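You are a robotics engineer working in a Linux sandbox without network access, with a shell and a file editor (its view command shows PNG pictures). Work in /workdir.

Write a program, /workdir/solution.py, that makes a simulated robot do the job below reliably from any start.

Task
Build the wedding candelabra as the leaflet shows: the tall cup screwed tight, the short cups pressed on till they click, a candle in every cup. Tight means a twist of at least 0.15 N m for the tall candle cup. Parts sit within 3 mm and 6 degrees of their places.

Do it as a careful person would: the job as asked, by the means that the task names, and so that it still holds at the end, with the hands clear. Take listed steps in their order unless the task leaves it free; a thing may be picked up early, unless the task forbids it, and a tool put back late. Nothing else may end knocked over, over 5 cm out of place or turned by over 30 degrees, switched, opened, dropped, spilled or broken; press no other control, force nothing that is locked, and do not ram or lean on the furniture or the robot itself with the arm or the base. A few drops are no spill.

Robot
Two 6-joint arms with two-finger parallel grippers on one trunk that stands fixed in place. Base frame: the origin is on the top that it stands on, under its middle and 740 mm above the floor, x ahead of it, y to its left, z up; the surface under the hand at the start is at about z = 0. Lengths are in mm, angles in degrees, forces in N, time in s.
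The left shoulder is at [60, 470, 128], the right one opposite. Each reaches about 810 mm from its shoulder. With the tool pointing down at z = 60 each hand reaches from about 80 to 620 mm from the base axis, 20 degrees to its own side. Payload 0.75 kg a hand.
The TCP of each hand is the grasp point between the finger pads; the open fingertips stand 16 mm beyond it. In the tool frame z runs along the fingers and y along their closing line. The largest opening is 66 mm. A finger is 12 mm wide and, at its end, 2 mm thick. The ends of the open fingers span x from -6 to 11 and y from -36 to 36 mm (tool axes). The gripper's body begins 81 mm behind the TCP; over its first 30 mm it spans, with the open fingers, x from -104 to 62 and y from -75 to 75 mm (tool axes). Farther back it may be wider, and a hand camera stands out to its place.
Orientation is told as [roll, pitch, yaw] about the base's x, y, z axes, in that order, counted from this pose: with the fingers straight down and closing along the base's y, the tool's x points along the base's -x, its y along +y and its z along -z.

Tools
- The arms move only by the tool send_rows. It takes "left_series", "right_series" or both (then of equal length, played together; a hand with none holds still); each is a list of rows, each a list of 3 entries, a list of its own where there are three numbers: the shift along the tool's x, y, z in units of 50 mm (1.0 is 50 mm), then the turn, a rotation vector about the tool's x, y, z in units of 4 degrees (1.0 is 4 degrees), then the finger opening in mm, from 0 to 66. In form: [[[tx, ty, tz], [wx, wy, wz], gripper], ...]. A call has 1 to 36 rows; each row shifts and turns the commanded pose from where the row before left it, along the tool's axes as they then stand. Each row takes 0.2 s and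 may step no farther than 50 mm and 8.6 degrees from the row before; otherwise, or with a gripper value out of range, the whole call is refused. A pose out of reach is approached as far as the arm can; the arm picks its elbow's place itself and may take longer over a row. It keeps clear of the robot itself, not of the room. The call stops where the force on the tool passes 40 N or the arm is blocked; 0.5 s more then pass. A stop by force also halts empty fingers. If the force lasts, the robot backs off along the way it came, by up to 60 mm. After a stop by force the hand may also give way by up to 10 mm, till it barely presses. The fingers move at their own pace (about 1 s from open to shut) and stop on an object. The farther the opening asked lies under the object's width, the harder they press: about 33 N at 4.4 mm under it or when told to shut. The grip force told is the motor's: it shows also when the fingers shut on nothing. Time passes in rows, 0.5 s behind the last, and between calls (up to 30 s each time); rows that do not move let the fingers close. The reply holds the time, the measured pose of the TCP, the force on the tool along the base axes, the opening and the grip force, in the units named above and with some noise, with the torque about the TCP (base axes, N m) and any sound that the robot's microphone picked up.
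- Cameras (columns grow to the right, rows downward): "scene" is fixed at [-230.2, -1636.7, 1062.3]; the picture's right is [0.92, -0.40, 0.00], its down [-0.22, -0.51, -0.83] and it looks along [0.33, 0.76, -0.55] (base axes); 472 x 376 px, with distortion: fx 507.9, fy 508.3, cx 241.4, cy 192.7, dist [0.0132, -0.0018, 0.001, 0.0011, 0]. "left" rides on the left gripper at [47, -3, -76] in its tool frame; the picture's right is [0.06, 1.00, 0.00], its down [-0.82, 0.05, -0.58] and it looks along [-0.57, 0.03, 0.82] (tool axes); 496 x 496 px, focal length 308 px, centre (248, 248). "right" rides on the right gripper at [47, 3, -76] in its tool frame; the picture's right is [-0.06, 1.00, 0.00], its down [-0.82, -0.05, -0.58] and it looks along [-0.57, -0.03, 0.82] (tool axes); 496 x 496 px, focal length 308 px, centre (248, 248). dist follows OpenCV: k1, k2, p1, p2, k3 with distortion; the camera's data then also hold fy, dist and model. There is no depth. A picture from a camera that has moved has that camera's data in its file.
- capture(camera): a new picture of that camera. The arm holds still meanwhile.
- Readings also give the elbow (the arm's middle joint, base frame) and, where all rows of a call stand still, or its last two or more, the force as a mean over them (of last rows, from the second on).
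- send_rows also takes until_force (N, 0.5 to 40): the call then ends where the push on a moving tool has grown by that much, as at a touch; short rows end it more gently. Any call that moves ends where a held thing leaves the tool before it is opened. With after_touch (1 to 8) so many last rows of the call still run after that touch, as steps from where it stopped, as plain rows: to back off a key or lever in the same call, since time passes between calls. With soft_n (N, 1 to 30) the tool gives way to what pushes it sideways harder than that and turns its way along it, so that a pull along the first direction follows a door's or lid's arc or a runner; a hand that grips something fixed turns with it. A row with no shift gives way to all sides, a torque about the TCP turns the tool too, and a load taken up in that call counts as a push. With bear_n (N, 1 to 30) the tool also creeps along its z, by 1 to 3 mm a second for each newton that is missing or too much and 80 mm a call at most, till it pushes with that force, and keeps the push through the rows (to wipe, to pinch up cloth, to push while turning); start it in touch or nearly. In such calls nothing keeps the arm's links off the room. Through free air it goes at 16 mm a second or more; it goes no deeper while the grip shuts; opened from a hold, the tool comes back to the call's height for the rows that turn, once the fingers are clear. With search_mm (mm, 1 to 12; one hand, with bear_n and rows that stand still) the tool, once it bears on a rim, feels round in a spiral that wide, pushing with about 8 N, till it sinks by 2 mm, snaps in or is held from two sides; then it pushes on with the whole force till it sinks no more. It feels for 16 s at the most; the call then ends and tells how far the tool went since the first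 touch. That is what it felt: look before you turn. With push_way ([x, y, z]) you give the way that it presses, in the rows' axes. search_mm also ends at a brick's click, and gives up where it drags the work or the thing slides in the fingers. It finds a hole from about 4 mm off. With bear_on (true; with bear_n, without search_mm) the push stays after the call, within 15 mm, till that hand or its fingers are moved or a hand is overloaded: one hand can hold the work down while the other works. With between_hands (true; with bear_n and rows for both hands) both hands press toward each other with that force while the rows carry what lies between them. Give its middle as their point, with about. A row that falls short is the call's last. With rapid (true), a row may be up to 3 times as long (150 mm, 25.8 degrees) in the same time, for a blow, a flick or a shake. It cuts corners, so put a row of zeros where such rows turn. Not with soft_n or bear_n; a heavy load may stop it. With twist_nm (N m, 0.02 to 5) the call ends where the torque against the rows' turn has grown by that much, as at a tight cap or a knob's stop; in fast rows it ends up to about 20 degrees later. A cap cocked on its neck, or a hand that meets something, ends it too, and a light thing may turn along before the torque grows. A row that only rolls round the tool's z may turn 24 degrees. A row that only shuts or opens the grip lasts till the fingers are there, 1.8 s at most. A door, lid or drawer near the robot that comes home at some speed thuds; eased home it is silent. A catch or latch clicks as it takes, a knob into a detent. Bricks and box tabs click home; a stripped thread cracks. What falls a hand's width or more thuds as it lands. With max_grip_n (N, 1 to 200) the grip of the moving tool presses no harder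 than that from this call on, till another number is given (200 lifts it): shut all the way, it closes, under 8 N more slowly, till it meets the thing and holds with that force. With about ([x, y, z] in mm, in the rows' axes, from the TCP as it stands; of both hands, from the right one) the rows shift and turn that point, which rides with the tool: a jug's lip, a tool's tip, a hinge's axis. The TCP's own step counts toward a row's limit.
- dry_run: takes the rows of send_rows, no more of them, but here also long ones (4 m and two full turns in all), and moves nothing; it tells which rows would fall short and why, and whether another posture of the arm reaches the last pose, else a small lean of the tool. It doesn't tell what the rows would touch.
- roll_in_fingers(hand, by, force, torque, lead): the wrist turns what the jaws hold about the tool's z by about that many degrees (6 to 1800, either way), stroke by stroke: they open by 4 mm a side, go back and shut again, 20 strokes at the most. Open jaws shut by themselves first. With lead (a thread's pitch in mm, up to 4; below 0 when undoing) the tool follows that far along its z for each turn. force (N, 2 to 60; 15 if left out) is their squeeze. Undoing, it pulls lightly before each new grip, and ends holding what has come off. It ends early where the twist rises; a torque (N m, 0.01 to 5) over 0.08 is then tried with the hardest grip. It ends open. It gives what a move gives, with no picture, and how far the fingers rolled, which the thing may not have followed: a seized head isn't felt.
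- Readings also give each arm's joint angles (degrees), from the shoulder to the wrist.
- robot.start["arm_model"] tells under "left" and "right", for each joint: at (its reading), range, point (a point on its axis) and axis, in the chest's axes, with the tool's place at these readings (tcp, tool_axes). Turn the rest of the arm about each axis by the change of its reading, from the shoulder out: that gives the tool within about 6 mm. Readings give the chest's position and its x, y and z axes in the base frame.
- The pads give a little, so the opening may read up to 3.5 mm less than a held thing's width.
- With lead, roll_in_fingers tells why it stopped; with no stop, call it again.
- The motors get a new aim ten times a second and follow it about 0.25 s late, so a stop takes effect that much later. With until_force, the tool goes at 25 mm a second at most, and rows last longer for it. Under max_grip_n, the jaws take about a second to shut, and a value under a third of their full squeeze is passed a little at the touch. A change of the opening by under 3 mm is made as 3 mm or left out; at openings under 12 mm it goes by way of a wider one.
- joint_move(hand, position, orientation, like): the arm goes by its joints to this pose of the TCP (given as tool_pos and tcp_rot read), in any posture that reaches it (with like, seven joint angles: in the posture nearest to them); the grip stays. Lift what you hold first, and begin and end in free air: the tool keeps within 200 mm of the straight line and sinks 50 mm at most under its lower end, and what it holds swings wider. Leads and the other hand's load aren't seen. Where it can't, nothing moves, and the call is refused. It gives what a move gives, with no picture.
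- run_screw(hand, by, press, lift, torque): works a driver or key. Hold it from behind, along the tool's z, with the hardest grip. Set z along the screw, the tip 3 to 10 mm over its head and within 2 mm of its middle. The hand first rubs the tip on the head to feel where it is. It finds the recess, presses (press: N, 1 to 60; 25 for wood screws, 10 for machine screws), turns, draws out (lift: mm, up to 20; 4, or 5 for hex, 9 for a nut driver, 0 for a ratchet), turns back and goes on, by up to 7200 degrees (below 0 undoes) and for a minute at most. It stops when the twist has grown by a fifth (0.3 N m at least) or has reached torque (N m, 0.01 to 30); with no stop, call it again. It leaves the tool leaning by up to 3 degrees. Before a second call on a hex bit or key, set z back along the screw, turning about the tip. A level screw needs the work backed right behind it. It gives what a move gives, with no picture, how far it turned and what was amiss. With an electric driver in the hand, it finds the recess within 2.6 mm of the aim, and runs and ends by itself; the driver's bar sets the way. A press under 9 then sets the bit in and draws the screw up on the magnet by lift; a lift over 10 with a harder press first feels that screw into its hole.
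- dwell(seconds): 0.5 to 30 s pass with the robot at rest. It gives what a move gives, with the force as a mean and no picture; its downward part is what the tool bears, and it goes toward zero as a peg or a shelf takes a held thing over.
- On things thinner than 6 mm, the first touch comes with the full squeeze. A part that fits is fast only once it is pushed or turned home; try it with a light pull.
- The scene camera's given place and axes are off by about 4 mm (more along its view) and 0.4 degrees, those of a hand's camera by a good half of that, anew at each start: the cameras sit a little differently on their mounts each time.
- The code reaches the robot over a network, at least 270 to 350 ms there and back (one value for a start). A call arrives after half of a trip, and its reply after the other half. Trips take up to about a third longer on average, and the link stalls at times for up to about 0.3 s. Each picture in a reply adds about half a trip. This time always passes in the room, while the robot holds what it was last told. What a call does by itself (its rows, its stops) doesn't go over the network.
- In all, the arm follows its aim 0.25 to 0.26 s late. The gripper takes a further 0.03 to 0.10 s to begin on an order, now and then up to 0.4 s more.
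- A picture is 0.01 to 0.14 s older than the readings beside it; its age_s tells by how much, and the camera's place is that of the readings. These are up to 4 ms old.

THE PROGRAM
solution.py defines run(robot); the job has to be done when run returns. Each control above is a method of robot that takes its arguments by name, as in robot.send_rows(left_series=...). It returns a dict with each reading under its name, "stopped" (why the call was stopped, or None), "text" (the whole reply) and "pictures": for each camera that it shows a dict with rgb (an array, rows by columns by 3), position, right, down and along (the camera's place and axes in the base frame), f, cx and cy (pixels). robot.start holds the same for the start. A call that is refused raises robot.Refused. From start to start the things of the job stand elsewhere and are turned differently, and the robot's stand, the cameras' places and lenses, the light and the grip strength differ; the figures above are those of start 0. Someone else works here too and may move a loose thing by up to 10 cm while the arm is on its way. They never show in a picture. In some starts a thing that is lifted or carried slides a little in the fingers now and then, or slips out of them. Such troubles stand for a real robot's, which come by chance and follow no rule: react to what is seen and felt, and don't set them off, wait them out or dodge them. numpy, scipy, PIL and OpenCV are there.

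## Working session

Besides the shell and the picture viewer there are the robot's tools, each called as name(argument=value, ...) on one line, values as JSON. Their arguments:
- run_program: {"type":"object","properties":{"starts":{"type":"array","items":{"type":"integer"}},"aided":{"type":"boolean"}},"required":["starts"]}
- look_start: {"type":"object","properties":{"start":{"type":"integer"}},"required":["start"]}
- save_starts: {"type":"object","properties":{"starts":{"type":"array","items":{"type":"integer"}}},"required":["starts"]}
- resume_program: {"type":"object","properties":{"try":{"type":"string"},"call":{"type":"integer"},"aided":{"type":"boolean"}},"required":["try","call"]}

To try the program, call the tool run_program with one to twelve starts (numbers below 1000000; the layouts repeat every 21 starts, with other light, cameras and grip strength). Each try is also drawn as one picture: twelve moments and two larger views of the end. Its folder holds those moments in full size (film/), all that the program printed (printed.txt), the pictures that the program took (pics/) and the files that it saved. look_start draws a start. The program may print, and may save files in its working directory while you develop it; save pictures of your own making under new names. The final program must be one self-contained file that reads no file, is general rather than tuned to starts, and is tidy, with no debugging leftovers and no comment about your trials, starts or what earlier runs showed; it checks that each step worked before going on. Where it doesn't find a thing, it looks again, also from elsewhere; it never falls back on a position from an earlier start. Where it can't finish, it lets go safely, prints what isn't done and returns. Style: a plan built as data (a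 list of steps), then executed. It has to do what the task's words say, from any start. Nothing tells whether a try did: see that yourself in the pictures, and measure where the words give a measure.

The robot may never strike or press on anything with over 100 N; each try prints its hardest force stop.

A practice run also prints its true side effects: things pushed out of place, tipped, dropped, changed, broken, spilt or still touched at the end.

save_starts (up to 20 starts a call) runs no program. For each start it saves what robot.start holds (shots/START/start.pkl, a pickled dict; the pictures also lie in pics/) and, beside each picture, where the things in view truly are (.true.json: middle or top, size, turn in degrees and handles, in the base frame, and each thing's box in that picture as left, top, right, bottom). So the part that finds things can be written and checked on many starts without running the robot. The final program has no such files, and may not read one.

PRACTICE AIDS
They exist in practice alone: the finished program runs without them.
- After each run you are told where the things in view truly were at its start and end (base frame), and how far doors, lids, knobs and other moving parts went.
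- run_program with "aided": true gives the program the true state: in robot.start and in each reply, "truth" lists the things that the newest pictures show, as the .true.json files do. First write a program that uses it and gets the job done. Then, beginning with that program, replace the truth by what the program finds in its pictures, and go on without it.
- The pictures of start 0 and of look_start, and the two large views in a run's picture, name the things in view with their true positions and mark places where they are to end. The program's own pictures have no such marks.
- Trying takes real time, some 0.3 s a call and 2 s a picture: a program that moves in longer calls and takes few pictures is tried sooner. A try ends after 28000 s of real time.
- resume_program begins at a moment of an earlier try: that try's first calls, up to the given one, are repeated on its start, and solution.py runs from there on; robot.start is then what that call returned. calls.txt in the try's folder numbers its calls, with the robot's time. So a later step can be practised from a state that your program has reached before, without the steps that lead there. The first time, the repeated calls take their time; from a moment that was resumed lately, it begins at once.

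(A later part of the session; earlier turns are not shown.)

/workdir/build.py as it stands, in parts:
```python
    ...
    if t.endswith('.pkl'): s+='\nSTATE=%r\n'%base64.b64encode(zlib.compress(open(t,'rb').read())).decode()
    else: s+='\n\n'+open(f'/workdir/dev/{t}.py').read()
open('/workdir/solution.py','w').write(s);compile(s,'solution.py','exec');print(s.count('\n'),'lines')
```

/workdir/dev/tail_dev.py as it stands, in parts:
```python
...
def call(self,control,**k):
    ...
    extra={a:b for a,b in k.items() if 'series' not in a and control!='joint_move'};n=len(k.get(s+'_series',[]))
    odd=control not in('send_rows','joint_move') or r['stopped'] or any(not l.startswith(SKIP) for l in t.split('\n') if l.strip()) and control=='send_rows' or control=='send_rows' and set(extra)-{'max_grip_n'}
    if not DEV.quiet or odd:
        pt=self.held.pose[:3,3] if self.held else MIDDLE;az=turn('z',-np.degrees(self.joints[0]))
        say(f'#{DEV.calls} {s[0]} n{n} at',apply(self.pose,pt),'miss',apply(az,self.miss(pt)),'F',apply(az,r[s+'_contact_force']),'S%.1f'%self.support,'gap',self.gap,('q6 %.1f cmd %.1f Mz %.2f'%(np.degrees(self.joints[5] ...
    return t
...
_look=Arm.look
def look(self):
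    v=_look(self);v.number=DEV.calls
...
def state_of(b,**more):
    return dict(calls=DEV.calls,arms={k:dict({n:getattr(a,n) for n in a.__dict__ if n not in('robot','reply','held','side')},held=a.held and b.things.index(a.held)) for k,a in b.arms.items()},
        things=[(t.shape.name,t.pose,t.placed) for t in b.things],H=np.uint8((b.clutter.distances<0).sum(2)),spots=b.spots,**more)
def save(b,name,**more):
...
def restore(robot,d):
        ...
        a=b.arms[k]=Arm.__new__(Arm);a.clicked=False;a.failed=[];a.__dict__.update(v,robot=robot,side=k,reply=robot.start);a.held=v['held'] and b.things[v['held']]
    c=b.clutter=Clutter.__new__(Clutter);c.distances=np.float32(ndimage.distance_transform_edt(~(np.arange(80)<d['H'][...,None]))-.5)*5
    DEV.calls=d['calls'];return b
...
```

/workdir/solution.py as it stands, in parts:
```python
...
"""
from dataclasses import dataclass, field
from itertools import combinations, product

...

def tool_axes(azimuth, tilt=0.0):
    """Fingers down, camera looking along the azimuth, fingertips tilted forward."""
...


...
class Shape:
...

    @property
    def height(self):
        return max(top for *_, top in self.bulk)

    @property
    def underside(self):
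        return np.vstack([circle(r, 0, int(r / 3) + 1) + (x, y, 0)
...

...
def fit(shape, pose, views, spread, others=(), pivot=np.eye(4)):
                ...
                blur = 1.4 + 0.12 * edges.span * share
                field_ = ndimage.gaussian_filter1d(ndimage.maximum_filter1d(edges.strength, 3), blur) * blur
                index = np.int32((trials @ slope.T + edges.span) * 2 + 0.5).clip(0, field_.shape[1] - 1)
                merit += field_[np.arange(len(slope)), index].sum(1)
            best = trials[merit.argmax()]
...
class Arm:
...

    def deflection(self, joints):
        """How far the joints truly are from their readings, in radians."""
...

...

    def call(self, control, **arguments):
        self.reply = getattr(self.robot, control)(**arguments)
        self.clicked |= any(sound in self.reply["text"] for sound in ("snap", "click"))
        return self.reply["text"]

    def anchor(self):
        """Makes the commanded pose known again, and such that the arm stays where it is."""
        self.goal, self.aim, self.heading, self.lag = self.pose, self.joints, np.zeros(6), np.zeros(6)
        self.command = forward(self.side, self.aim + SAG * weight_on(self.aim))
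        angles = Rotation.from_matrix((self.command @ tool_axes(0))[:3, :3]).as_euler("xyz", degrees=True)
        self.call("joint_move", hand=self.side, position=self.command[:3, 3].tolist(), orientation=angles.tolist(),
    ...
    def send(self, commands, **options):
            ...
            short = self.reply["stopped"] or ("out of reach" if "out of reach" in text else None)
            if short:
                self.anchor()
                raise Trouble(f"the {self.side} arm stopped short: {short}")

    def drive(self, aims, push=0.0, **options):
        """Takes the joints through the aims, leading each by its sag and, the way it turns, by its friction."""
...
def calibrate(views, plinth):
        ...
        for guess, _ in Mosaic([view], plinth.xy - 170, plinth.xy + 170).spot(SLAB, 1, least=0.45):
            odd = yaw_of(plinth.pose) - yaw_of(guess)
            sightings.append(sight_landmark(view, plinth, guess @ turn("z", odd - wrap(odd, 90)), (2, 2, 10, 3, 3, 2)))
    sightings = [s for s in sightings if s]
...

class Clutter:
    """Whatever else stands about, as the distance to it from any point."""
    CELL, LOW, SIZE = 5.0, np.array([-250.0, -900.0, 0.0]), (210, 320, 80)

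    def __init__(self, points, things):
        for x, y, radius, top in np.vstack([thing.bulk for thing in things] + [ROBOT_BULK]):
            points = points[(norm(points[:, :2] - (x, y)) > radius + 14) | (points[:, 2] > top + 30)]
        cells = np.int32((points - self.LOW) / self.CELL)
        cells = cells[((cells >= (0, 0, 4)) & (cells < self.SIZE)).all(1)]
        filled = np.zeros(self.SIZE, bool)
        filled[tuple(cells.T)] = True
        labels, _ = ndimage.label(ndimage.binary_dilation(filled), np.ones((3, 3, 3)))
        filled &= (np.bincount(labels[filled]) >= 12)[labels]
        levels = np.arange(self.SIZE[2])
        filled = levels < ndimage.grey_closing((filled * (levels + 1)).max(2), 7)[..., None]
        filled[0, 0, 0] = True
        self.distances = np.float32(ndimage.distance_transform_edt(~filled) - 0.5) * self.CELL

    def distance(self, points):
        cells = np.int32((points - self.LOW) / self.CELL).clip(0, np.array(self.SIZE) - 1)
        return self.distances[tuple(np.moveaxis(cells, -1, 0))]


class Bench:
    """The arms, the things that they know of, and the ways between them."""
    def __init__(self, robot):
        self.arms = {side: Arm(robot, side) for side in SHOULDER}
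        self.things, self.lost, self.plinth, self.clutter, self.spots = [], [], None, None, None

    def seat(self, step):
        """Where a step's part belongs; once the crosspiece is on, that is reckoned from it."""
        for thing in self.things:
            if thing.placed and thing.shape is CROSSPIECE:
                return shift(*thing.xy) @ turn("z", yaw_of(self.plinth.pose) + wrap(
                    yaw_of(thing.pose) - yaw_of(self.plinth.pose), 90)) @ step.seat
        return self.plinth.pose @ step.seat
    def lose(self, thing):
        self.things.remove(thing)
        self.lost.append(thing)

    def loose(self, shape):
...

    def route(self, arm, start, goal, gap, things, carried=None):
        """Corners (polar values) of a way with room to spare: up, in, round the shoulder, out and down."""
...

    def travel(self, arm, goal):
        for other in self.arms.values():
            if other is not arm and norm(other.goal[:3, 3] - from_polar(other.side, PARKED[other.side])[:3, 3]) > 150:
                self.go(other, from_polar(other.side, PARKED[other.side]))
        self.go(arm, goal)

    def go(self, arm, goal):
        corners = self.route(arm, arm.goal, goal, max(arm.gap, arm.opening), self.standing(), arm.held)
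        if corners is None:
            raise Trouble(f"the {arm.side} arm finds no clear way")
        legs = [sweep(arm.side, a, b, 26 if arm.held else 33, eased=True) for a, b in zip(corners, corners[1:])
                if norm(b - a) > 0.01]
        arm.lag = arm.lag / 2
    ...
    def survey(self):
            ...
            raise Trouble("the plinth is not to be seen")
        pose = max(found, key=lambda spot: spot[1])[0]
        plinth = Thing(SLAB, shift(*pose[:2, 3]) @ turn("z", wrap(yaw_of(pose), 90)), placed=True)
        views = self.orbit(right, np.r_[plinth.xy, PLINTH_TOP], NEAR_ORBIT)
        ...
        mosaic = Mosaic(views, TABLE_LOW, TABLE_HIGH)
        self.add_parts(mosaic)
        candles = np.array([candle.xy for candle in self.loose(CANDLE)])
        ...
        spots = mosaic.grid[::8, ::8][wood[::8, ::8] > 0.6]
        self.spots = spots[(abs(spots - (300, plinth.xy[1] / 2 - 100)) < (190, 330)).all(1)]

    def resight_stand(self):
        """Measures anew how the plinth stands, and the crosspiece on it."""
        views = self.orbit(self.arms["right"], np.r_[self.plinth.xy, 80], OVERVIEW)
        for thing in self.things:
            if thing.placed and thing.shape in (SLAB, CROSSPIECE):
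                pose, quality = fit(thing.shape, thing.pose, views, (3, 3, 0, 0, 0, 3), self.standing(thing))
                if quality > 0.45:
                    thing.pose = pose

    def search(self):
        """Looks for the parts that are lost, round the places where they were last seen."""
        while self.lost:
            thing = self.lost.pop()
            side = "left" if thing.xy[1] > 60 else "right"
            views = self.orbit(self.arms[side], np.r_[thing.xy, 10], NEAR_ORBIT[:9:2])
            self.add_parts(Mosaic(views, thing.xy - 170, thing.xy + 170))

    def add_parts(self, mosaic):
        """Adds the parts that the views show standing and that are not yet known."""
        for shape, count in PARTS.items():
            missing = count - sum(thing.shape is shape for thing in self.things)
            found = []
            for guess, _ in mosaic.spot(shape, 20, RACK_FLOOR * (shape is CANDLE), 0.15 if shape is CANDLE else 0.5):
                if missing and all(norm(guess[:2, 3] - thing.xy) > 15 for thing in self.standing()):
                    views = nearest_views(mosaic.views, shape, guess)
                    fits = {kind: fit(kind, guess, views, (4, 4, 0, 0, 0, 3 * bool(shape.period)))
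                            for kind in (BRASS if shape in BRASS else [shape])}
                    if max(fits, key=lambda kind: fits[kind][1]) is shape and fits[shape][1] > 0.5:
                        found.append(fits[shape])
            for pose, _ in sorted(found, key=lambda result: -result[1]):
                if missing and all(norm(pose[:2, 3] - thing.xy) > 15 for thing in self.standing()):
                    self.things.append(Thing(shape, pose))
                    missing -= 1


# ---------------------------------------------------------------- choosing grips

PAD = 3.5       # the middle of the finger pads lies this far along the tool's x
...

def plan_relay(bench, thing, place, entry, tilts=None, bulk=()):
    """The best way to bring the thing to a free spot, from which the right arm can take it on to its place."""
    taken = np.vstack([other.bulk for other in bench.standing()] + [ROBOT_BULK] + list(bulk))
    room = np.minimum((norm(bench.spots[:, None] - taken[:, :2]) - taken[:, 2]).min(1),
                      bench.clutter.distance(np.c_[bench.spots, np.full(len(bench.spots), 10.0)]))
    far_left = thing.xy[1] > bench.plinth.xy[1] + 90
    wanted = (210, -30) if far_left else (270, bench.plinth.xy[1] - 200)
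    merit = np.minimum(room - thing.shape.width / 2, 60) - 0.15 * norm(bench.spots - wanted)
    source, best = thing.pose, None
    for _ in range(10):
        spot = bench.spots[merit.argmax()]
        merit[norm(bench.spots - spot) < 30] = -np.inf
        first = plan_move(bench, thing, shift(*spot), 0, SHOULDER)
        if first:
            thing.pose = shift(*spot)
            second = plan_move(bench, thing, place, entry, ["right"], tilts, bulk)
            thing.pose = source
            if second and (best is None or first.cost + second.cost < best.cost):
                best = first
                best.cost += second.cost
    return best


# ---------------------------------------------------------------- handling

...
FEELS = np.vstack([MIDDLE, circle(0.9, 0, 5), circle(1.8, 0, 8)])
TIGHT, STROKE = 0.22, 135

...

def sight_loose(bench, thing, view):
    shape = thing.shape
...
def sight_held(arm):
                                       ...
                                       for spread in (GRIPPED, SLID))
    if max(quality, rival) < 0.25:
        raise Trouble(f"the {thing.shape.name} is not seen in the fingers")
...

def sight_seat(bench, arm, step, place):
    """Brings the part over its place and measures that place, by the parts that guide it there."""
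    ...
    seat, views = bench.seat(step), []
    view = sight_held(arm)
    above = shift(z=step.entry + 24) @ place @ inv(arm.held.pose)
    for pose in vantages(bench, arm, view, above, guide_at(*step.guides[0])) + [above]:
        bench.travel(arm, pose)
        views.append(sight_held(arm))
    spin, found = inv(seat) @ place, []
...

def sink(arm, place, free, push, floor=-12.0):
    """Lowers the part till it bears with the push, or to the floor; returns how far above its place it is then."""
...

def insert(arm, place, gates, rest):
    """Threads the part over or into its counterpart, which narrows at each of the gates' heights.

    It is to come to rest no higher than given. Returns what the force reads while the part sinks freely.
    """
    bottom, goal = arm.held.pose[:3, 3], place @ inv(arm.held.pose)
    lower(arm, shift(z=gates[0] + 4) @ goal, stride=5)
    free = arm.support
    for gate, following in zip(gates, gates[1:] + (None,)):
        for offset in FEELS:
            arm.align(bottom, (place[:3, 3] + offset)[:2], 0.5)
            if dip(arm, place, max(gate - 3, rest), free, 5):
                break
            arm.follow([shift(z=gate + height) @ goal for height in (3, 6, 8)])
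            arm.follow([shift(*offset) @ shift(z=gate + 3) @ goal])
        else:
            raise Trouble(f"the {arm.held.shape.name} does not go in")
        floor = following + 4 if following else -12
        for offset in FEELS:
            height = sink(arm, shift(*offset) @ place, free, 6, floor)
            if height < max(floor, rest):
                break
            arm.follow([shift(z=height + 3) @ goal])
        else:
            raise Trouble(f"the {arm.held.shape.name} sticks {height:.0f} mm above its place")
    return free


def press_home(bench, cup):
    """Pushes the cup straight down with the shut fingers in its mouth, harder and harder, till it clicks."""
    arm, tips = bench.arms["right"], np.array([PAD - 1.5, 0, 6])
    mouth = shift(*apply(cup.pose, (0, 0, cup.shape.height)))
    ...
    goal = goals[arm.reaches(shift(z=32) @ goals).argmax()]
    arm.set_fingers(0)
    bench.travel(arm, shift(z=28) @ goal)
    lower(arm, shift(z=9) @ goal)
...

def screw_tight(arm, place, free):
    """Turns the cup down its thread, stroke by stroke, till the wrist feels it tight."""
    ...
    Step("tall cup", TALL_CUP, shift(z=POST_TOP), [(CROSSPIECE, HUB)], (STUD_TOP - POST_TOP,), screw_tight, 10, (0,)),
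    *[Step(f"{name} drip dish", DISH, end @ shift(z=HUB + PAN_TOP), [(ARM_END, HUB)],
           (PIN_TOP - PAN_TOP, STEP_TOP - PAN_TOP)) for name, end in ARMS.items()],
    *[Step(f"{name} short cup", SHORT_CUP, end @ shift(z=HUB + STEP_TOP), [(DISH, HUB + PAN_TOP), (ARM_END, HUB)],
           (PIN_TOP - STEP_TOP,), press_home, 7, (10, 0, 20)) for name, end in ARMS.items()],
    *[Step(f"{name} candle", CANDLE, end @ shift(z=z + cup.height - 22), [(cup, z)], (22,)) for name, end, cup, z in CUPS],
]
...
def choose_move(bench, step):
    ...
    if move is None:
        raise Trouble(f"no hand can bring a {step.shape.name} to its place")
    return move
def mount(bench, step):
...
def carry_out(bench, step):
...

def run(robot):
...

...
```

```bash
cd /workdir; grep -B4 -A20 TEST runs/021_start7/log.txt | sed 's/miss \[[^]]*\]//; s/{.twist.*//; s/ r n[0-9]* at//' | cut -c1-160
```

```text
     
#452 [ 359.2 -318.2  114.1]  F [-0.3  0.9  0.0] S-0.3 gap 28.3 q6 26.8 cmd 45.2 Mz -0.27 
     stopped in row 10 (right hand): the torque grew by the amount asked; the commanded pose is now the measured one
#453 [ 359.3 -318.2  114.2]  F [0.3 0.6 0.1] S-0.1 gap 28.3 q6 26.6 cmd 26.8 Mz 0.01  
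TEST
#454 [ 359.4 -318.2  114.1]  F [0.2 0.4 0.7] S0.7 gap 28.3 q6 26.5 cmd 27.3 Mz 0.08  
#455 [ 359.3 -318.2  114.2]  F [-1.6 -1.1 -0.3] S-0.1 gap 28.3 q6 26.7 cmd 27.8 Mz 0.27  
#456 [ 359.2 -318.2  114.2]  F [-2.1 -0.2 -0.6] S-0.0 gap 28.3 q6 27.2 cmd 28.3 Mz 0.28  
#457 [ 359.3 -318.2  114.2]  F [-1.0 -1.2  0.3] S0.2 gap 28.3 q6 27.6 cmd 28.8 Mz 0.31  
#458 [ 359.3 -318.3  114.2]  F [-0.7 -1.5  0.3] S0.2 gap 28.3 q6 28.1 cmd 29.3 Mz 0.30  
#459 [ 359.3 -318.4  114.1]  F [ 2.2 -0.5  1.0] S0.4 gap 28.3 q6 28.4 cmd 29.8 Mz 0.30  
#460 [ 359.3 -318.3  114.1]  F [ 1.2 -1.0  1.5] S1.1 gap 28.3 q6 29.0 cmd 30.3 Mz 0.32  
#461 [ 359.4 -318.4  114.1]  F [ 1.2 -0.5  0.7] S0.1 gap 28.3 q6 29.3 cmd 30.8 Mz 0.31  
#462 [ 359.4 -318.3  114.1]  F [ 1.2 -0.2  1.2] S0.6 gap 28.3 q6 30.3 cmd 31.8 Mz 0.40  
#463 [ 359.3 -318.3  114.1]  F [ 0.9 -0.1  0.4] S0.5 gap 28.3 q6 31.2 cmd 32.8 Mz 0.43  
#464 [ 359.1 -318.3  114.0]  F [ 1.4 -0.4  2.6] S2.1 gap 28.3 q6 32.8 cmd 34.8 Mz 0.47  
#465 [ 359.0 -318.1  114.0]  F [-0.4 -0.2  3.5] S3.4 gap 28.6 q6 34.7 cmd 36.8 Mz 0.50  
#466 [ 358.0 -318.0  114.2]  F [-3.7 -0.2 -0.1] S0.8 gap 28.8 q6 38.8 cmd 40.8 Mz 0.38  
#467 [ 357.6 -317.1  113.8]  F [-3.1  2.2  0.3] S0.3 gap 29.1 q6 45.0 cmd 46.8 Mz 0.34  
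#468 [ 357.5 -317.0  113.8]  F [0.4 0.2 0.6] S0.4 gap 29.1 q6 45.4 cmd 45.0 Mz -0.09  
>> let_go tall cup off [-0.7  1.7  9.5]
#469 [ 357.5 -317.0  113.8]  F [ 0.5 -0.3  0.3] S0.0 gap 29.1 q6 45.4 cmd 45.4 Mz 0.00  
#470 [ 357.5 -317.1  113.8]  F [ 0.1  0.9 -1.2] S-1.1 gap 40.3 q6 45.4 cmd 45.4 Mz 0.00  
#471 [ 357.0 -317.9  206.1]  F [-0.1 -0.4 -4.3] S-3.9 gap 40.3   
#472 look ('ble plinth', [355.0, -314.0, 58.0], -94.0, 0) ('crosspiece', [355.0, -314.0, 108.0], -3.0, 0) ('candle cup', [355.0, -314.0, 135.0], -7.0, 0)
```

```bash
cd /workdir
grep -h "fit" runs/019_start{0,1,3}/log.txt >/dev/null; python3 - <<'E'
import re,collections
Q=collections.defaultdict(list)
for s in range(8):
    L=open(f'/workdir/runs/019_start{s}/log.txt').read().split('\n');st=None
    for i,l in enumerate(L):
        if l.startswith('>>'): st=l.split()[1]
        m=re.match(r'\s+fit\d+ (.*) q(\S+) d \[(.*?)\]',l)
        if m: Q[st,m[1]].append((float(m[2]),[float(x) for x in m[3].split()]))
import numpy as np
for k,v in sorted(Q.items()):
    q=np.array([a for a,_ in v]);d=np.abs([b for _,b in v])
    print('%-12s %-11s n%3d q min %.2f p10 %.2f med %.2f  dmax'%(*k,len(q),q.min(),np.percentile(q,10),np.median(q)),d.max(0))
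E
grep -h -A1 ">> take candle" runs/019_start{0,1,3}/log.txt | grep take | cut -c9-170
```

```text
let_go       candle      n 15 q min 0.55 p10 0.70 med 0.85  dmax [0.6 0.9 0.6 0.  0.  0. ]
let_go       column      n  7 q min 0.46 p10 0.47 med 0.55  dmax [1.3 1.3 0.7 0.  0.  0. ]
let_go       crosspiece  n 17 q min 0.77 p10 0.77 med 0.81  dmax [2.2 2.5 0.9 0.  0.  2.9]
let_go       drip dish   n 12 q min 0.43 p10 0.67 med 0.76  dmax [0.9 0.7 1.5 0.  0.  0. ]
let_go       plinth      n 10 q min 0.50 p10 0.56 med 0.60  dmax [2.4 2.4 0.  0.  0.  2.9]
let_go       rose ring   n  8 q min 0.69 p10 0.71 med 0.75  dmax [1.8 2.  1.5 0.  0.  0. ]
let_go       short cup   n 12 q min 0.66 p10 0.71 med 0.84  dmax [0.7 0.5 2.6 0.  0.  0. ]
let_go       tall cup    n  3 q min 0.66 p10 0.68 med 0.76  dmax [3.9 0.6 1.7 0.  0.  0. ]
recover      column      n  1 q min 0.41 p10 0.41 med 0.41  dmax [3.3 0.9 0.  0.  0.  0. ]
recover      drip dish   n  4 q min 0.23 p10 0.26 med 0.57  dmax [3.5 2.6 0.  0.  0.  0. ]
recover      short cup   n  1 q min 0.41 p10 0.41 med 0.41  dmax [3.5 2.  0.  0.  0.  0. ]
recover      tall cup    n  1 q min 0.40 p10 0.40 med 0.40  dmax [2.5 0.6 0.  0.  0.  0. ]
set_down     candle      n  4 q min 0.74 p10 0.76 med 0.81  dmax [0.9 0.1 1.  0.4 1.8 0.3]
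set_down     drip dish   n 10 q min 0.72 p10 0.74 med 0.78  dmax [0.4 0.2 1.3 0.3 1.1 0. ]
set_down     short cup   n 30 q min 0.63 p10 0.68 med 0.71  dmax [1.8 0.2 1.4 0.6 1.7 0.4]
set_down     tall cup    n  2 q min 0.70 p10 0.70 med 0.71  dmax [0.1 0.1 0.3 0.  0.2 0. ]
sight_seat   arm's end   n 24 q min 0.62 p10 0.64 med 0.75  dmax [0.7 0.9 1.1 0.  0.  0. ]
sight_seat   candle      n118 q min 0.64 p10 0.77 med 0.83  dmax [5.1 0.8 4.3 1.4 3.9 1.1]
sight_seat   column      n 71 q min 0.54 p10 0.62 med 0.69  dmax [1.9 1.5 2.7 0.6 0.6 0.1]
sight_seat   crosspiece  n 63 q min 0.72 p10 0.80 med 0.89  dmax [1.2 0.3 1.8 0.2 2.3 0.3]
sight_seat   drip dish   n108 q min 0.60 p10 0.68 med 0.74  dmax [0.9 1.  1.6 0.5 1.  0.3]
sight_seat   post        n 23 q min 0.60 p10 0.68 med 0.77  dmax [1.7 0.8 0.7 0.  0.  0. ]
sight_seat   rose ring   n 54 q min 0.43 p10 0.49 med 0.64  dmax [1.8 1.2 2.7 1.5 2.3 0.3]
sight_seat   short cup   n108 q min 0.59 p10 0.67 med 0.72  dmax [2.2 1.3 1.7 0.7 1.7 0.1]
sight_seat   tall cup    n 59 q min 0.53 p10 0.67 med 0.72  dmax [1.4 0.9 2.  0.6 0.9 0. ]
take         candle      n 17 q min 0.59 p10 0.63 med 0.85  dmax [1.  2.7 0.  0.  0.  0. ]
take         column      n  8 q min 0.49 p10 0.50 med 0.55  dmax [1.7 0.9 0.  0.  0.  0. ]
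take         crosspiece  n  7 q min 0.79 p10 0.80 med 0.81  dmax [0.4 0.9 0.  0.  0.  0.3]
take         drip dish   n 19 q min 0.04 p10 0.75 med 0.82  dmax [1.3 0.7 0.  0.  0.  0. ]
take         rose ring   n  8 q min 0.48 p10 0.49 med 0.54  dmax [1.5 3.1 0.  0.  0.  0. ]
take         short cup   n 27 q min 0.53 p10 0.56 med 0.74  dmax [3.5 2.1 0.  0.  0.  0. ]
take         tall cup    n  8 q min 0.65 p10 0.67 med 0.79  dmax [0.7 1.5 0.  0.  0.  0. ]
candle right [441.2 -55.9   8.0] [ 47.6 565.8  83.9  32.4  15.0   0.0] -> [ 19.6 408.2 208.6  -2.6  15.0  -0.0] cost 1.2
candle right [441.4  -6.0   8.0] [ 50.6 603.5  85.0  -0.6  35.0  -0.0] -> [ 36.8 378.7 209.7   0.2  35.0   0.0] cost 0.0
candle right [ 441.0 -105.8    8.0] [ 43.9 529.8  83.9  36.1  15.0  -0.0] -> [ 25.3 331.4 217.6   1.6  15.0  -0.0] cost 1.3
candle right [ 440.9 -155.8    8.0] [ 39.8 496.3  83.9  40.2  15.0  -0.0] -> [ 10.7 300.6 208.6  -3.7  15.0   0.0] cost 1.4
candle right [ 440.8 -205.7    8.0] [ 35.2 463.2  84.5  94.8  25.0  -0.0] -> [ 34.4 259.5 209.2   2.6  25.0   0.0] cost 2.8
candle left [432.0 153.3   8.0] [-40.7 491.2  83.9 -39.3  15.0  -0.0] -> [-79.6 489.4  75.9  -0.4  15.0   0.0] cost 2.5
candle right [148.0  -8.0   0.0] [ 79.2 473.2  77.0   0.8  35.0   0.0] -> [ 41.4 532.7 209.7   0.9  35.0  -0.0] cost 0.0
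candle left [426.1 103.7   8.0] [-45.0 520.7  85.0  -5.0  35.0  -0.0] -> [-58.7 597.3 209.7   1.1  35.0  -0.0] cost 1.1
candle left [419.8  54.2   8.0] [-49.1 551.9  85.8  19.1  52.0  -0.0] -> [-62.2 672.1 219.5  14.5  52.0   0.0] cost 7.1
candle left [438.3 202.8   8.0] [-35.5 465.5  83.9 -44.5  15.0   0.0] -> [-79.6 489.4  75.9  -0.4  15.0   0.0] cost 2.7
candle right [148.0  -8.0   0.0] [ 79.2 473.2  77.0   0.8  35.0   0.0] -> [ 39.7 413.3 209.7   2.6  35.0  -0.0] cost 0.0
candle left [413.7   4.6   8.0] [-52.9 586.7  85.5 -27.1  45.0   0.0] -> [-69.1 640.7 210.2   1.5  45.0  -0.0] cost 3.5
candle right [419.0 -38.4   8.0] [ 50.5 562.5  84.5  69.5  25.0  -0.0] -> [ 40.1 474.9 209.2   1.9  25.0  -0.0] cost 1.7
candle right [405.2   9.4   8.0] [ 54.3 594.0  83.9  15.7  15.0  -0.0] -> [ 54.7 476.0 208.6  -2.7  15.0  -0.0] cost 1.4
candle right [391.5  57.2   8.0] [ 57.8 625.9  84.5  -7.8  25.0  -0.0] -> [ 47.5 411.4 218.2   4.5  25.0   0.0] cost 0.9
candle right [377.6 105.3   8.0] [ 61.1 660.0  85.0  -1.1  35.0  -0.0] -> [ 37.7 355.6 209.7   4.2  35.0  -0.0] cost 0.0
candle right [363.7 153.4   8.0] [ 64.0 695.9  85.5  -4.0  45.0  -0.0] -> [ 57.3 356.3 210.2   4.6  45.0  -0.0] cost 0.4
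```

```bash
cd /workdir; python3 - <<'E'
import sys;sys.path.insert(0,'/workdir/dev')
from sub import *
# ---- arm
func('40','call','''
    def call(self, control, **arguments):
        try:
            self.reply = getattr(self.robot, control)(**arguments)
        except self.robot.Refused as refusal:
            self.command = self.reading
            raise Trouble(f"the robot refuses: {refusal}") from refusal
        self.clicked |= any(sound in self.reply["text"] for sound in ("snap", "click"))
        return self.reply["text"]
''')
sub('40','''            if short:
                self.anchor()
                raise Trouble(f"the {self.side} arm stopped short: {short}")''','''            if short:
                self.anchor()
                if "twist_nm" in options and "torque grew" in short:
                    return
                raise Trouble(f"the {self.side} arm stopped short: {short}")''')
sub('40','''    def deflection(self''','''    @property
    def twisting(self):
        """The torque with which the tool turns clockwise, seen from above; it includes the last joint's friction."""
        return self.reply[self.side + "_moment"][2]

    def deflection(self''')
# ---- bench
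func('60','Clutter','''
class Clutter:
    """Whatever else stands about, as the distance to it from any point."""
    CELL, LOW, SIZE = 5.0, np.array([-250.0, -900.0, 0.0]), (210, 320, 80)

    def __init__(self, points, things):
        for x, y, radius, top in np.vstack([thing.bulk for thing in things] + [ROBOT_BULK]):
            points = points[(norm(points[:, :2] - (x, y)) > radius + 14) | (points[:, 2] > top + 30)]
        cells = np.int32((points - self.LOW) / self.CELL)
        cells = cells[((cells >= (0, 0, 4)) & (cells < self.SIZE)).all(1)]
        filled = np.zeros(self.SIZE, bool)
        filled[tuple(cells.T)] = True
        labels, _ = ndimage.label(ndimage.binary_dilation(filled), np.ones((3, 3, 3)))
        filled &= (np.bincount(labels[filled], minlength=1) >= 12)[labels]
        self.points = self.LOW + (np.argwhere(filled) + 0.5) * self.CELL
        levels = np.arange(self.SIZE[2])
        filled = levels < ndimage.grey_closing((filled * (levels + 1)).max(2), 7)[..., None]
        filled[0, 0, 0] = True
        self.distances = np.float32(ndimage.distance_transform_edt(~filled) - 0.5) * self.CELL

    def distance(self, points):
        cells = np.int32((points - self.LOW) / self.CELL).clip(0, np.array(self.SIZE) - 1)
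        return self.distances[tuple(np.moveaxis(cells, -1, 0))]
''')
sub('60','''        self.things, self.lost, self.plinth, self.clutter, self.spots = [], [], None, None, None

''','''        self.things, self.lost, self.mounted = [], [], {}
        self.plinth = self.clutter = self.spots = None

    @property
    def holder(self):
        return next((arm for arm in self.arms.values() if arm.held), None)

    def built(self, shape):
        return next((thing for thing in self.things if thing.placed and thing.shape is shape), None)

    def missing(self, shape):
        return PARTS[shape] - sum(thing.shape is shape for thing in self.things)

''')
func('60','seat','''
    def seat(self, step):
        """Where a step's part belongs; once the crosspiece is on, that is reckoned from it."""
        cross = self.built(CROSSPIECE)
        return (squared(cross.pose, self.plinth.pose) if cross else self.plinth.pose) @ step.seat
''')
sub('10','''def tool_axes(''','''def squared(pose, like):
    """The pose on the table under a square thing, turned by quarters to be as like the other as it can."""
    return shift(*pose[:2, 3]) @ turn("z", yaw_of(like) + wrap(yaw_of(pose) - yaw_of(like), 90))


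def tool_axes(''')
sub('50','''            odd = yaw_of(plinth.pose) - yaw_of(guess)
            sightings.append(sight_landmark(view, plinth, guess @ turn("z", odd - wrap(odd, 90)), (2, 2, 10, 3, 3, 2)))''','''            sightings.append(sight_landmark(view, plinth, squared(guess, plinth.pose), (2, 2, 10, 3, 3, 2)))''')
sub('60','''        pose = max(found, key=lambda spot: spot[1])[0]
        plinth = Thing(SLAB, shift(*pose[:2, 3]) @ turn("z", wrap(yaw_of(pose), 90)), placed=True)''','''        plinth = Thing(SLAB, squared(max(found, key=lambda spot: spot[1])[0], np.eye(4)), placed=True)''')
sub('60','''    def route(self''','''    def free_spots(self, shape, wanted, bulk=(), most=10):
        """Bare places on the table for a part, the roomiest ones near the wanted point first."""
        taken = np.vstack([thing.bulk for thing in self.standing()] + [ROBOT_BULK] + list(bulk))
        room = np.minimum((norm(self.spots[:, None] - taken[:, :2]) - taken[:, 2]).min(1),
                          self.clutter.distance(np.c_[self.spots, np.full(len(self.spots), 10.0)]))
        room -= max(np.hypot(x, y) + radius for x, y, radius, _ in shape.bulk)
        merit = np.where(room > 5, np.minimum(room, 60) - 0.15 * norm(self.spots - wanted), -np.inf)
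        for _ in range(most):
            if merit.max() > -np.inf:
                spot = self.spots[merit.argmax()]
                merit[norm(self.spots - spot) < 30] = -np.inf
                yield shift(*spot)

    def route(self''')
func('60','travel','''
    def travel(self, arm, goal):
        for other in self.arms.values():
            if other is not arm:
                self.park(other)
        self.go(arm, goal)

    def park(self, arm):
        parked = from_polar(arm.side, PARKED[arm.side])
        if norm(arm.goal[:3, 3] - parked[:3, 3]) > 150:
            self.go(arm, parked)
''')
func('60','resight_stand','''
    def resight_stand(self):
        """Measures anew how the plinth stands, with all that is on it."""
        def move_to(pose):
            motion = pose @ inv(self.plinth.pose)
            for thing in self.things:
                if thing.placed:
                    thing.pose = motion @ thing.pose

        def refit(thing):
            return fit(thing.shape, thing.pose, views, (3, 3, 0, 0, 0, 3), self.standing(thing))

        known, marker = self.plinth.pose, self.built(RING) or self.plinth
        views = self.orbit(self.arms["right"], np.r_[self.plinth.xy, 80], OVERVIEW)
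        found = [refit(self.plinth)]
        for pose, _ in Mosaic(views, marker.xy - 220, marker.xy + 220).spot(marker.shape, 1, marker.pose[2, 3]):
            move_to(squared(pose, known))
            found.append(refit(self.plinth))
        pose, quality = max(found, key=lambda result: result[1])
        move_to(pose if quality > 0.35 else known)
        cross = self.built(CROSSPIECE)
        if cross:
            pose, quality = refit(cross)
            cross.pose = pose if quality > 0.45 else cross.pose
''')
func('60','search','''
    def search(self):
        """Looks for missing parts: round the places where they were last seen, then all over the table."""
        known = list(self.things)
        while self.lost:
            last = self.lost.pop().xy
            views = self.orbit(self.arms["left" if last[1] > 60 else "right"], np.r_[last, 10], NEAR_ORBIT[:9:2])
            self.add_parts(Mosaic(views, last - 170, last + 170))
        if any(map(self.missing, PARTS)):
            pairs = [pair for arm in self.arms.values() for pair in self.pairs(arm, turned=-10)]
            self.add_parts(Mosaic([view for pair in pairs for view in pair], TABLE_LOW, TABLE_HIGH))
        self.clutter = Clutter(self.clutter.points, [thing for thing in self.things if thing not in known])
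''')
func('60','add_parts','''
    def add_parts(self, mosaic):
        """Adds the parts that the views show standing and that are not yet known."""
        def is_new(pose):
            return all(norm(pose[:2, 3] - thing.xy) > 15 for thing in self.standing())

        for shape in filter(self.missing, PARTS):
            found = []
            for base in (RACK_FLOOR, 0) if shape is CANDLE else (0,):
                for guess, _ in mosaic.spot(shape, 20, base, 0.15 if shape is CANDLE else 0.5):
                    if is_new(guess):
                        views = nearest_views(mosaic.views, shape, guess)
                        fits = {kind: fit(kind, guess, views, (4, 4, 0, 0, 0, 3 * bool(shape.period)))
                                for kind in (BRASS if shape in BRASS else [shape])}
                        if max(fits, key=lambda kind: fits[kind][1]) is shape and fits[shape][1] > 0.5:
                            found.append(fits[shape])
            for pose, _ in sorted(found, key=lambda result: -result[1]):
                if self.missing(shape) and is_new(pose):
                    self.things.append(Thing(shape, pose))
''')
sub('60','''        self.spots = spots[(abs(spots - (300, plinth.xy[1] / 2 - 100)) < (190, 330)).all(1)]
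''','''        self.spots = spots[(abs(spots - (300, plinth.xy[1] / 2 - 100)) < (190, 330)).all(1)]
        self.search()
''')
# ---- grips
func('70','plan_relay','''
def plan_relay(bench, thing, place, entry, tilts=None, bulk=()):
    """The best way to bring the thing to a free spot, from which the right arm can take it on to its place."""
    far_left = thing.xy[1] > bench.plinth.xy[1] + 90
    source, best = thing.pose, None
    for spot in bench.free_spots(thing.shape, (210, -30) if far_left else (270, bench.plinth.xy[1] - 200), bulk):
        first = plan_move(bench, thing, spot, 0, SHOULDER)
        if first:
            thing.pose = spot
            second = plan_move(bench, thing, place, entry, ["right"], tilts, bulk)
            thing.pose = source
            if second and (best is None or first.cost + second.cost < best.cost):
                best = first
                best.cost += second.cost
    return best


def easiest_turn(bench, arm, place, entry):
    """The place, turned about its axis to suit the way the arm holds the part; None if no turn will do."""
    shape = arm.held.shape
    places = place @ spins_of(shape)
    costs = hardship(bench, arm, places @ inv(arm.held.pose), entry + 15, release_for(shape), bench.standing())
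    return places[costs.argmin()] if costs.min() < np.inf else None
''')
# ---- skills
func('80','take','''
def close_on(bench, arm, thing, grip):
    """Comes down over a part, looks at it once more and shuts the fingers on it; grip is in the part's frame."""
    shape = thing.shape
    above = shift(z=shape.height - shape.grip_height + 35)
    bench.travel(arm, above @ thing.pose @ grip)
    arm.set_fingers(opening_for(shape))
    pose, quality = fit(shape, thing.pose, [arm.look()], (4, 4, 0, 0, 0, 2 * bool(shape.period)), bench.standing(thing))
    if quality < 0.33:
        bench.lose(thing)
        raise Trouble(f"the {shape.name} is not where it was")
    thing.pose, grasp = pose, pose @ grip
    arm.failed.append(grasp)
    arm.follow([shift(z=-8) @ above @ grasp])
    arm.align(MIDDLE, grasp[:2, 3], 1.2)
    lower(arm, grasp, stride=8)
    for _ in range(3):
        if arm.miss()[2] > 1.5:
            arm.learn(1.0)
            arm.follow([grasp])
    arm.align(MIDDLE, grasp[:2, 3], 0.9)
    arm.set_fingers(0, SQUEEZE[shape])
    if not arm.grips(shape):
        arm.set_fingers(opening_for(shape))
        bench.lose(thing)
        raise Trouble(f"the fingers do not shut on the {shape.name}")
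    arm.failed.pop()


def take(bench, move):
    arm, thing = move.arm, move.thing
    close_on(bench, arm, thing, move.spin @ move.grip)
    pose = inv(arm.pose) @ thing.pose @ move.spin
    thing.pose = shift(y=-apply(pose, move.grip[:3, 3])[1]) @ pose
    arm.held = thing
    rise(arm, lift_for(thing.shape), stride=4)
''')
func('80','sight_loose','')
sub('40','''    def look(self)''','''    def grips(self, shape):
        return -6 < self.gap - shape.width < 3.5

    def look(self)''')
sub('80','''    if max(quality, rival) < 0.25:''','''    if max(quality, rival) < 0.3 or not arm.grips(thing.shape):''')
sub('80','''def sight_seat(bench, arm, step, place):''','''def sight_seat(bench, arm, step):''')
sub('80','''    view = sight_held(arm)
    above =''','''    view = sight_held(arm)
    place = easiest_turn(bench, arm, seat, step.entry)
    if place is None:
        raise Trouble(f"the {step.shape.name} cannot be put in as it is held")
    above =''')
func('80','insert','''
def insert(arm, place, gates, rest):
    """Threads the part over or into its counterpart, which narrows at each of the gates' heights.

    It is to come to rest no higher than given.
    """
    name, bottom, goal = arm.held.shape.name, arm.held.pose[:3, 3], place @ inv(arm.held.pose)
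    lower(arm, shift(z=gates[0] + 4) @ goal, stride=5)
    free = arm.support
    for gate, following in zip(gates, gates[1:] + (None,)):
        for offset in FEELS:
            arm.align(bottom, (place[:3, 3] + offset)[:2], 0.5)
            if dip(arm, place, max(gate - 3, rest), free, 5):
                break
            arm.follow([shift(z=gate + height) @ goal for height in (3, 6, 8)])
            arm.follow([shift(*offset) @ shift(z=gate + 3) @ goal])
        else:
            raise Trouble(f"the {name} does not go in")
        floor = following + 4 if following else -7
        height = sink(arm, place, free, 6, floor)
        for offset in SHAKES:
            if height < max(floor, rest):
                break
            arm.follow([shift(z=height + 6) @ goal])
            arm.align(bottom, (place[:3, 3] + offset)[:2], 0.6, tries=3)
            height = sink(arm, shift(*offset) @ place, free, 6, floor)
        if height > max(floor, rest):
            raise Trouble(f"the {name} sticks {height:.0f} mm above its place")
    if height < floor:
        raise Trouble(f"the {name} meets nothing in its place")
''')
sub('80','''TIGHT, STROKE = 0.22, 135''','''SHAKES = np.vstack([MIDDLE, circle(1.8, 0, 4), circle(2.8, 0, 4, 45)])
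TIGHT, STROKE = 0.22, 135''')
sub('80','''def sink(arm, place, free, push, floor=-12.0):''','''def sink(arm, place, free, push, floor=-7.0):''')
sub('80','''    arm.set_fingers(0)
    bench.travel(arm, shift(z=28) @ goal)''','''    if any(other.clicked for other in bench.arms.values()):
        return
    arm.set_fingers(0)
    bench.travel(arm, shift(z=28) @ goal)''')
func('80','screw_tight','''
def screw_tight(bench, cup):
    """Turns the cup down its thread, stroke by stroke, till it bears the twist that counts as tight."""
    arm, frictions = bench.arms["right"], [0.06]
    cup.pose = shift(*cup.pose[:3, 3]) @ turn("z", polar(arm.side, cup.pose)[0])
    close_on(bench, arm, cup, shift(z=cup.shape.grip_height - 5) @ tool_axes(0))
    arm.turn_only({})
    for _ in range(14):
        arm.roll_to(STROKE, twist_nm=TIGHT)
        if np.degrees(arm.aim[ROLL]) > STROKE - 1:
            frictions.append(arm.twisting)
        elif bears_twist(arm, np.median(frictions) + TIGHT):
            cup.pose[2, 3] = POST_TOP
            return step_back(arm, cup.shape)
        arm.set_fingers(release_for(cup.shape))
        arm.roll_to(-STROKE)
        arm.set_fingers(0)
        if not arm.grips(cup.shape):
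            break
    step_back(arm, cup.shape)
    raise Trouble(f"the {cup.shape.name} does not get tight")


def bears_twist(arm, torque):
    """Turns on in small steps; says whether the twist rises to the torque."""
    for _ in range(16):
        arm.roll_to(np.degrees(arm.aim[ROLL]) + 0.5)
        if arm.twisting > torque:
            return True
    return False


def step_back(arm, shape):
    arm.turn_only({})
    arm.set_fingers(release_for(shape))
    arm.goal = arm.pose
    rise(arm, shape.height - shape.grip_height + 35)
''')
func('80','let_go','''
def let_go(arm, pose):
    thing, arm.held = arm.held, None
    thing.pose = pose
    step_back(arm, thing.shape)
''')
func('80','set_down','''
def set_down(bench, arm, place):
    shape = arm.held.shape
    bench.travel(arm, shift(z=35) @ place @ inv(arm.held.pose))
    with suppress(Trouble):
        sight_held(arm)
    lower(arm, shift(z=8) @ place @ inv(arm.held.pose))
    if sink(arm, place, arm.support, 3) > 3:
        raise Trouble(f"the {shape.name} does not come down on the table")
    let_go(arm, place)


def put_aside(bench, arm):
    """Sets what the arm holds down on a free spot nearby."""
    for spot in bench.free_spots(arm.held.shape, arm.pose[:2, 3], most=30):
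        place = easiest_turn(bench, arm, spot, 25)
        if place is not None:
            return set_down(bench, arm, place)
    raise Trouble(f"there is no free spot for the {arm.held.shape.name}")
''')
sub('10','from dataclasses import dataclass, field\nfrom itertools import combinations, product','from contextlib import suppress\nfrom dataclasses import dataclass\nfrom itertools import product')
sub('30','field_ = ndimage','field = ndimage');sub('30','.clip(0, field_.shape[1] - 1)','.clip(0, field.shape[1] - 1)');sub('30','merit += field_[','merit += field[')
sub('60','''        self.things.remove(thing)
        self.lost.append(thing)''','''        self.things.remove(thing)
        self.lost.append(thing)
        self.mounted = {step: other for step, other in self.mounted.items() if other is not thing}''')
E
cat > src/90_plan.py <<'E'
# ---------------------------------------------------------------- the steps

@dataclass(eq=False)
class Step:
    name: str
    shape: Shape
    seat: np.ndarray            # where the part belongs, in the plinth's frame
    guides: list                # (shape, height) of what it is aimed at, the coarser one first
    gates: tuple                # the heights above its seat at which the way in narrows
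    rest: float = 2.5           # how far above its seat it may come to rest, before it is fastened
    tilts: tuple = None         # the tilts at which it may be held, if not all will do
    prepare: Callable = None
    twirl: float = 0.0          # the turn it is given before it is let go, to start its thread
    fasten: Callable = None

    @property
    def entry(self):
        return self.gates[0]


def cheapest(moves):
    return min(filter(None, moves), key=lambda move: move.cost, default=None)


def relay(bench, move):
    take(bench, move)
    set_down(bench, move.arm, move.place)


def make_room(bench):
    """Moves aside the parts that the hands could not take any more once the candelabra's arms are on."""
    for thing in [thing for thing in bench.things if thing.shape in (TALL_CUP, DISH, SHORT_CUP, CANDLE)]:
        shape = thing.shape
        step = next(step for step in PLAN if step.shape is shape)
        last = max(i for i, other in enumerate(PLAN) if other.shape is (SHORT_CUP if shape is CANDLE else shape))
        bulk = [Thing(other.shape, bench.seat(other)).bulk for other in PLAN[:last + 1] if other not in bench.mounted]
        costs = [hardship(bench, arm, thing.pose @ spins_of(shape) @ grip, lift_for(shape), opening_for(shape),
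                          bench.standing(thing), bulk).min() + cost
                 for arm in bench.arms.values() for grip, cost in grips_on(shape, step.tilts or TILTS[shape])]
        if min(costs) > (8 if shape is CANDLE else 4):
            move = plan_relay(bench, thing, bench.seat(step), step.entry, step.tilts, bulk[:1])
            if move:
                relay(bench, move)


def fetch(bench, step):
    """Takes up a part for the step; one that is badly placed for it is first brought to a better spot."""
    def direct(things):
        return cheapest(plan_move(bench, thing, bench.seat(step), step.entry, SHOULDER, step.tilts) for thing in things)

    things = bench.loose(step.shape)
    if not things:
        raise Trouble(f"no {step.shape.name} is to be seen")
    move = direct(things)
    if move is None or move.cost > 8:
        detour = cheapest(plan_relay(bench, thing, bench.seat(step), step.entry, step.tilts) for thing in things[:2])
        if detour and (move is None or detour.cost + 3 < move.cost):
            relay(bench, detour)
            move = direct([detour.thing])
    if move is None:
        raise Trouble(f"no hand can bring a {step.shape.name} to its place")
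    take(bench, move)


def put_in(bench, arm, step):
    thing = arm.held
    place = sight_seat(bench, arm, step)
    for other in bench.arms.values():
        other.clicked = False
    insert(arm, place, step.gates, step.rest)
    pose = shift(z=max(height_over(arm, place) - 1, 0)) @ place
    if step.twirl:
        arm.turn_only({})
        arm.roll_to(step.twirl)
    bench.mounted[step], thing.placed = thing, True
    let_go(arm, pose)


def confirm(bench, thing):
    """Looks whether a part stands in its place: from where the nearer hand is, and failing that from above."""
    arm = min(bench.arms.values(), key=lambda arm: norm(arm.pose[:2, 3] - thing.xy))
    for look in (lambda: [arm.look()], lambda: bench.orbit(bench.arms["right"], np.r_[thing.xy, 110], OVERVIEW)):
        spread = (1.2, 1.2, 1.2, 0, 0, 2 * bool(thing.shape.period))
        pose, quality = fit(thing.shape, thing.pose, look(), spread, bench.standing(thing))
        if quality > 0.4:
            thing.pose = pose
            return
    bench.lose(thing)
    raise Trouble(f"the {thing.shape.name} is not seen in its place")


def mount(bench, step):
    """Does what is left to do of a step."""
    if step not in bench.mounted:
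        if not bench.holder:
            if step.prepare:
                step.prepare(bench)
            fetch(bench, step)
        put_in(bench, bench.holder, step)
    confirm(bench, bench.mounted[step])
    if step.fasten:
        step.fasten(bench, bench.mounted[step])
        confirm(bench, bench.mounted[step])


def back_off(bench):
    """After trouble: notes whether a part has left the fingers, and lifts the hands."""
    for arm in bench.arms.values():
        if arm.held:
            arm.set_fingers(0)
            if arm.gap < 10:
                arm.held.pose = arm.pose
                bench.lose(arm.held)
                arm.held = None
        elif arm.opening < 10 < arm.gap:
            arm.set_fingers(arm.gap + 9)
        arm.goal = arm.pose
        rise(arm, max(230 - arm.goal[2, 3], 0))


def carry_out(bench, step):
    """Tries a step till it is done. A part that is still held gets one more try before all is looked at anew."""
    for attempt in range(7):
        try:
            if attempt:
                back_off(bench)
                if not (attempt % 2 and bench.holder and bench.holder.held.shape is step.shape):
                    if bench.holder:
                        put_aside(bench, bench.holder)
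                    bench.resight_stand()
                    bench.search()
            return mount(bench, step)
        except Trouble as trouble:
            print(f"{step.name}: {trouble}")
    raise Trouble(f"the {step.name} cannot be put in its place")


# ---------------------------------------------------------------- the plan

HUB = POST_TOP - 14
ARMS = {name: shift(*ARM_ENDS[i]) for name, i in (("far", 0), ("left", 1), ("right", 3), ("near", 2))}
CUPS = [(name, end, SHORT_CUP, HUB + STEP_TOP) for name, end in ARMS.items()]
CUPS.insert(2, ("middle", shift(), TALL_CUP, POST_TOP))
PLAN = [
    Step("rose ring", RING, shift(z=PLINTH_TOP), [(POST, 0)], (STUD_TOP - PLINTH_TOP, 8)),
    Step("column", COLUMN, shift(z=DOME_TOP), [(POST, 0)], (STUD_TOP - DOME_TOP, POST_TOP - DOME_TOP)),
    Step("crosspiece", CROSSPIECE, shift(z=HUB), [(COLUMN, DOME_TOP), (POST, 0)], (STUD_TOP - HUB, POST_TOP - HUB),
         prepare=make_room),
    Step("tall cup", TALL_CUP, shift(z=POST_TOP), [(CROSSPIECE, HUB)], (STUD_TOP - POST_TOP,), rest=10, tilts=(0,),
         prepare=Bench.resight_stand, twirl=STROKE, fasten=screw_tight),
    *[Step(f"{name} drip dish", DISH, end @ shift(z=HUB + PAN_TOP), [(ARM_END, HUB)],
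           (PIN_TOP - PAN_TOP, STEP_TOP - PAN_TOP), prepare=Bench.resight_stand if name == "far" else None)
      for name, end in ARMS.items()],
    *[Step(f"{name} short cup", SHORT_CUP, end @ shift(z=HUB + STEP_TOP), [(DISH, HUB + PAN_TOP), (ARM_END, HUB)],
           (PIN_TOP - STEP_TOP,), rest=7, tilts=(10, 0, 20), fasten=press_home) for name, end in ARMS.items()],
    *[Step(f"{name} candle", CANDLE, end @ shift(z=z + cup.height - 22), [(cup, z)], (22,))
      for name, end, cup, z in CUPS],
]


def run(robot):
    bench, steps = Bench(robot), list(PLAN)
    try:
        bench.survey()
        while steps:
            carry_out(bench, steps[0])
            steps.pop(0)
    except Trouble as trouble:
        print(f"Giving up: {trouble}. Not done: {', '.join(step.name for step in steps)}.")
        with suppress(Trouble):
            back_off(bench)
            if bench.holder:
                put_aside(bench, bench.holder)
    for arm in bench.arms.values():
        with suppress(Trouble):
            bench.park(arm)
E
python3 - <<'E'
import sys;sys.path.insert(0,'/workdir/dev')
from sub import *
sub('10','from itertools import product\n','from itertools import product\nfrom typing import Callable\n')
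T='dev/tail_dev.py'
sub(T,"H=np.uint8((b.clutter.distances<0).sum(2)),","P=np.float16(b.clutter.points),mounted={PLAN.index(s):b.things.index(t) for s,t in b.mounted.items()},")
sub(T,"    c=b.clutter=Clutter.__new__(Clutter);c.distances=np.float32(ndimage.distance_transform_edt(~(np.arange(80)<d['H'][...,None]))-.5)*5","    b.clutter=Clutter(np.float64(d['P']),[]);b.mounted={PLAN[i]:b.things[j] for i,j in d['mounted'].items()}")
sub(T,"for n in('set_down','recover','press_home','sight_seat'): wrap_fn(n,None)","""for n in('set_down','back_off','press_home','sight_seat','screw_tight','confirm','put_aside'): wrap_fn(n,None)
for s in PLAN:
    if s.fasten: s.fasten=globals()[s.fasten.__name__]""")
sub(T,"""if self.held and self.held.shape is TALL_CUP else '')""","""if abs(r[s+'_moment'][2])>.2 or 'twist_nm' in k else '')""")
sub(T,"""or control=='send_rows' and set(extra)-{'max_grip_n'}""","")
sub(T,"""wrap_fn('let_go',lambda a,p:f"{a.held.shape.name} off {(a.pose@a.held.pose)[:3,3]-p[:3,3]}")""","""wrap_fn('let_go',lambda a,p:f"{a.held.shape.name} at {p[:3,3]} off {(a.pose@a.held.pose)[:3,3]-p[:3,3]}")""")
E
cat > dev/tail_all.py <<'E'
_carry,_run,_survey=carry_out,run,Bench.survey
def carry_out(b,step):
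    i=PLAN.index(step)
    if step in b.mounted or i>=LAST: return
    say('STEP',i,step.name,'clock',max(a.reply['clock'] for a in b.arms.values()));_carry(b,step);save(b,str(i))
def run(robot):
    global Bench
    try:
        b=begin(robot);b.survey=lambda:None;keep=Bench;Bench=lambda r:b
        _run(robot)
    except Exception as e: say(traceback.format_exc());_print('EXC',repr(e))
    finish()
LAST=99
E
python3 build.py tail_dev tail_all; python3 -m pyflakes solution.py 2>/dev/null | head
```

```text
1800 linesTraceback (most recent call last):
  File "<stdin>", line 7, in <module>
  File "/workdir/dev/sub.py", line 4, in sub
    s=open(f).read();assert s.count(a)==1,(f,s.count(a),a);open(f,'w').write(s.replace(a,b))
                            ^^^^^^^^^^^^^
AssertionError: ('/workdir/dev/tail_dev.py', 0, "for n in('set_down','recover','press_home','sight_seat'): wrap_fn(n,None)")
```

```bash
cd /workdir; grep -n "wrap_fn" dev/tail_dev.py | cut -c1-150
```

```text
(no output)
```

```bash
cd /workdir; tail -5 dev/tail_dev.py | cut -c1-200; grep -n "wrap_fn" dev/*.py | cut -c1-100
```

```text
    if 'STATE' in globals(): b=restore(robot,pickle.loads(zlib.decompress(base64.b64decode(STATE))))
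    else:
        b=Bench(robot);t=time.process_time();b.survey();say('survey',[sum(t.shape is s for t in b.things) for s in PARTS],'cpu %.0f'%(time.process_time()-t),'clock',b.arms['left'].reply['clock']);save
    DEV.quiet=False;return b
def finish(): pickle.dump((DEV.raw,DEV.views),open('raw.pkl','wb'))
```

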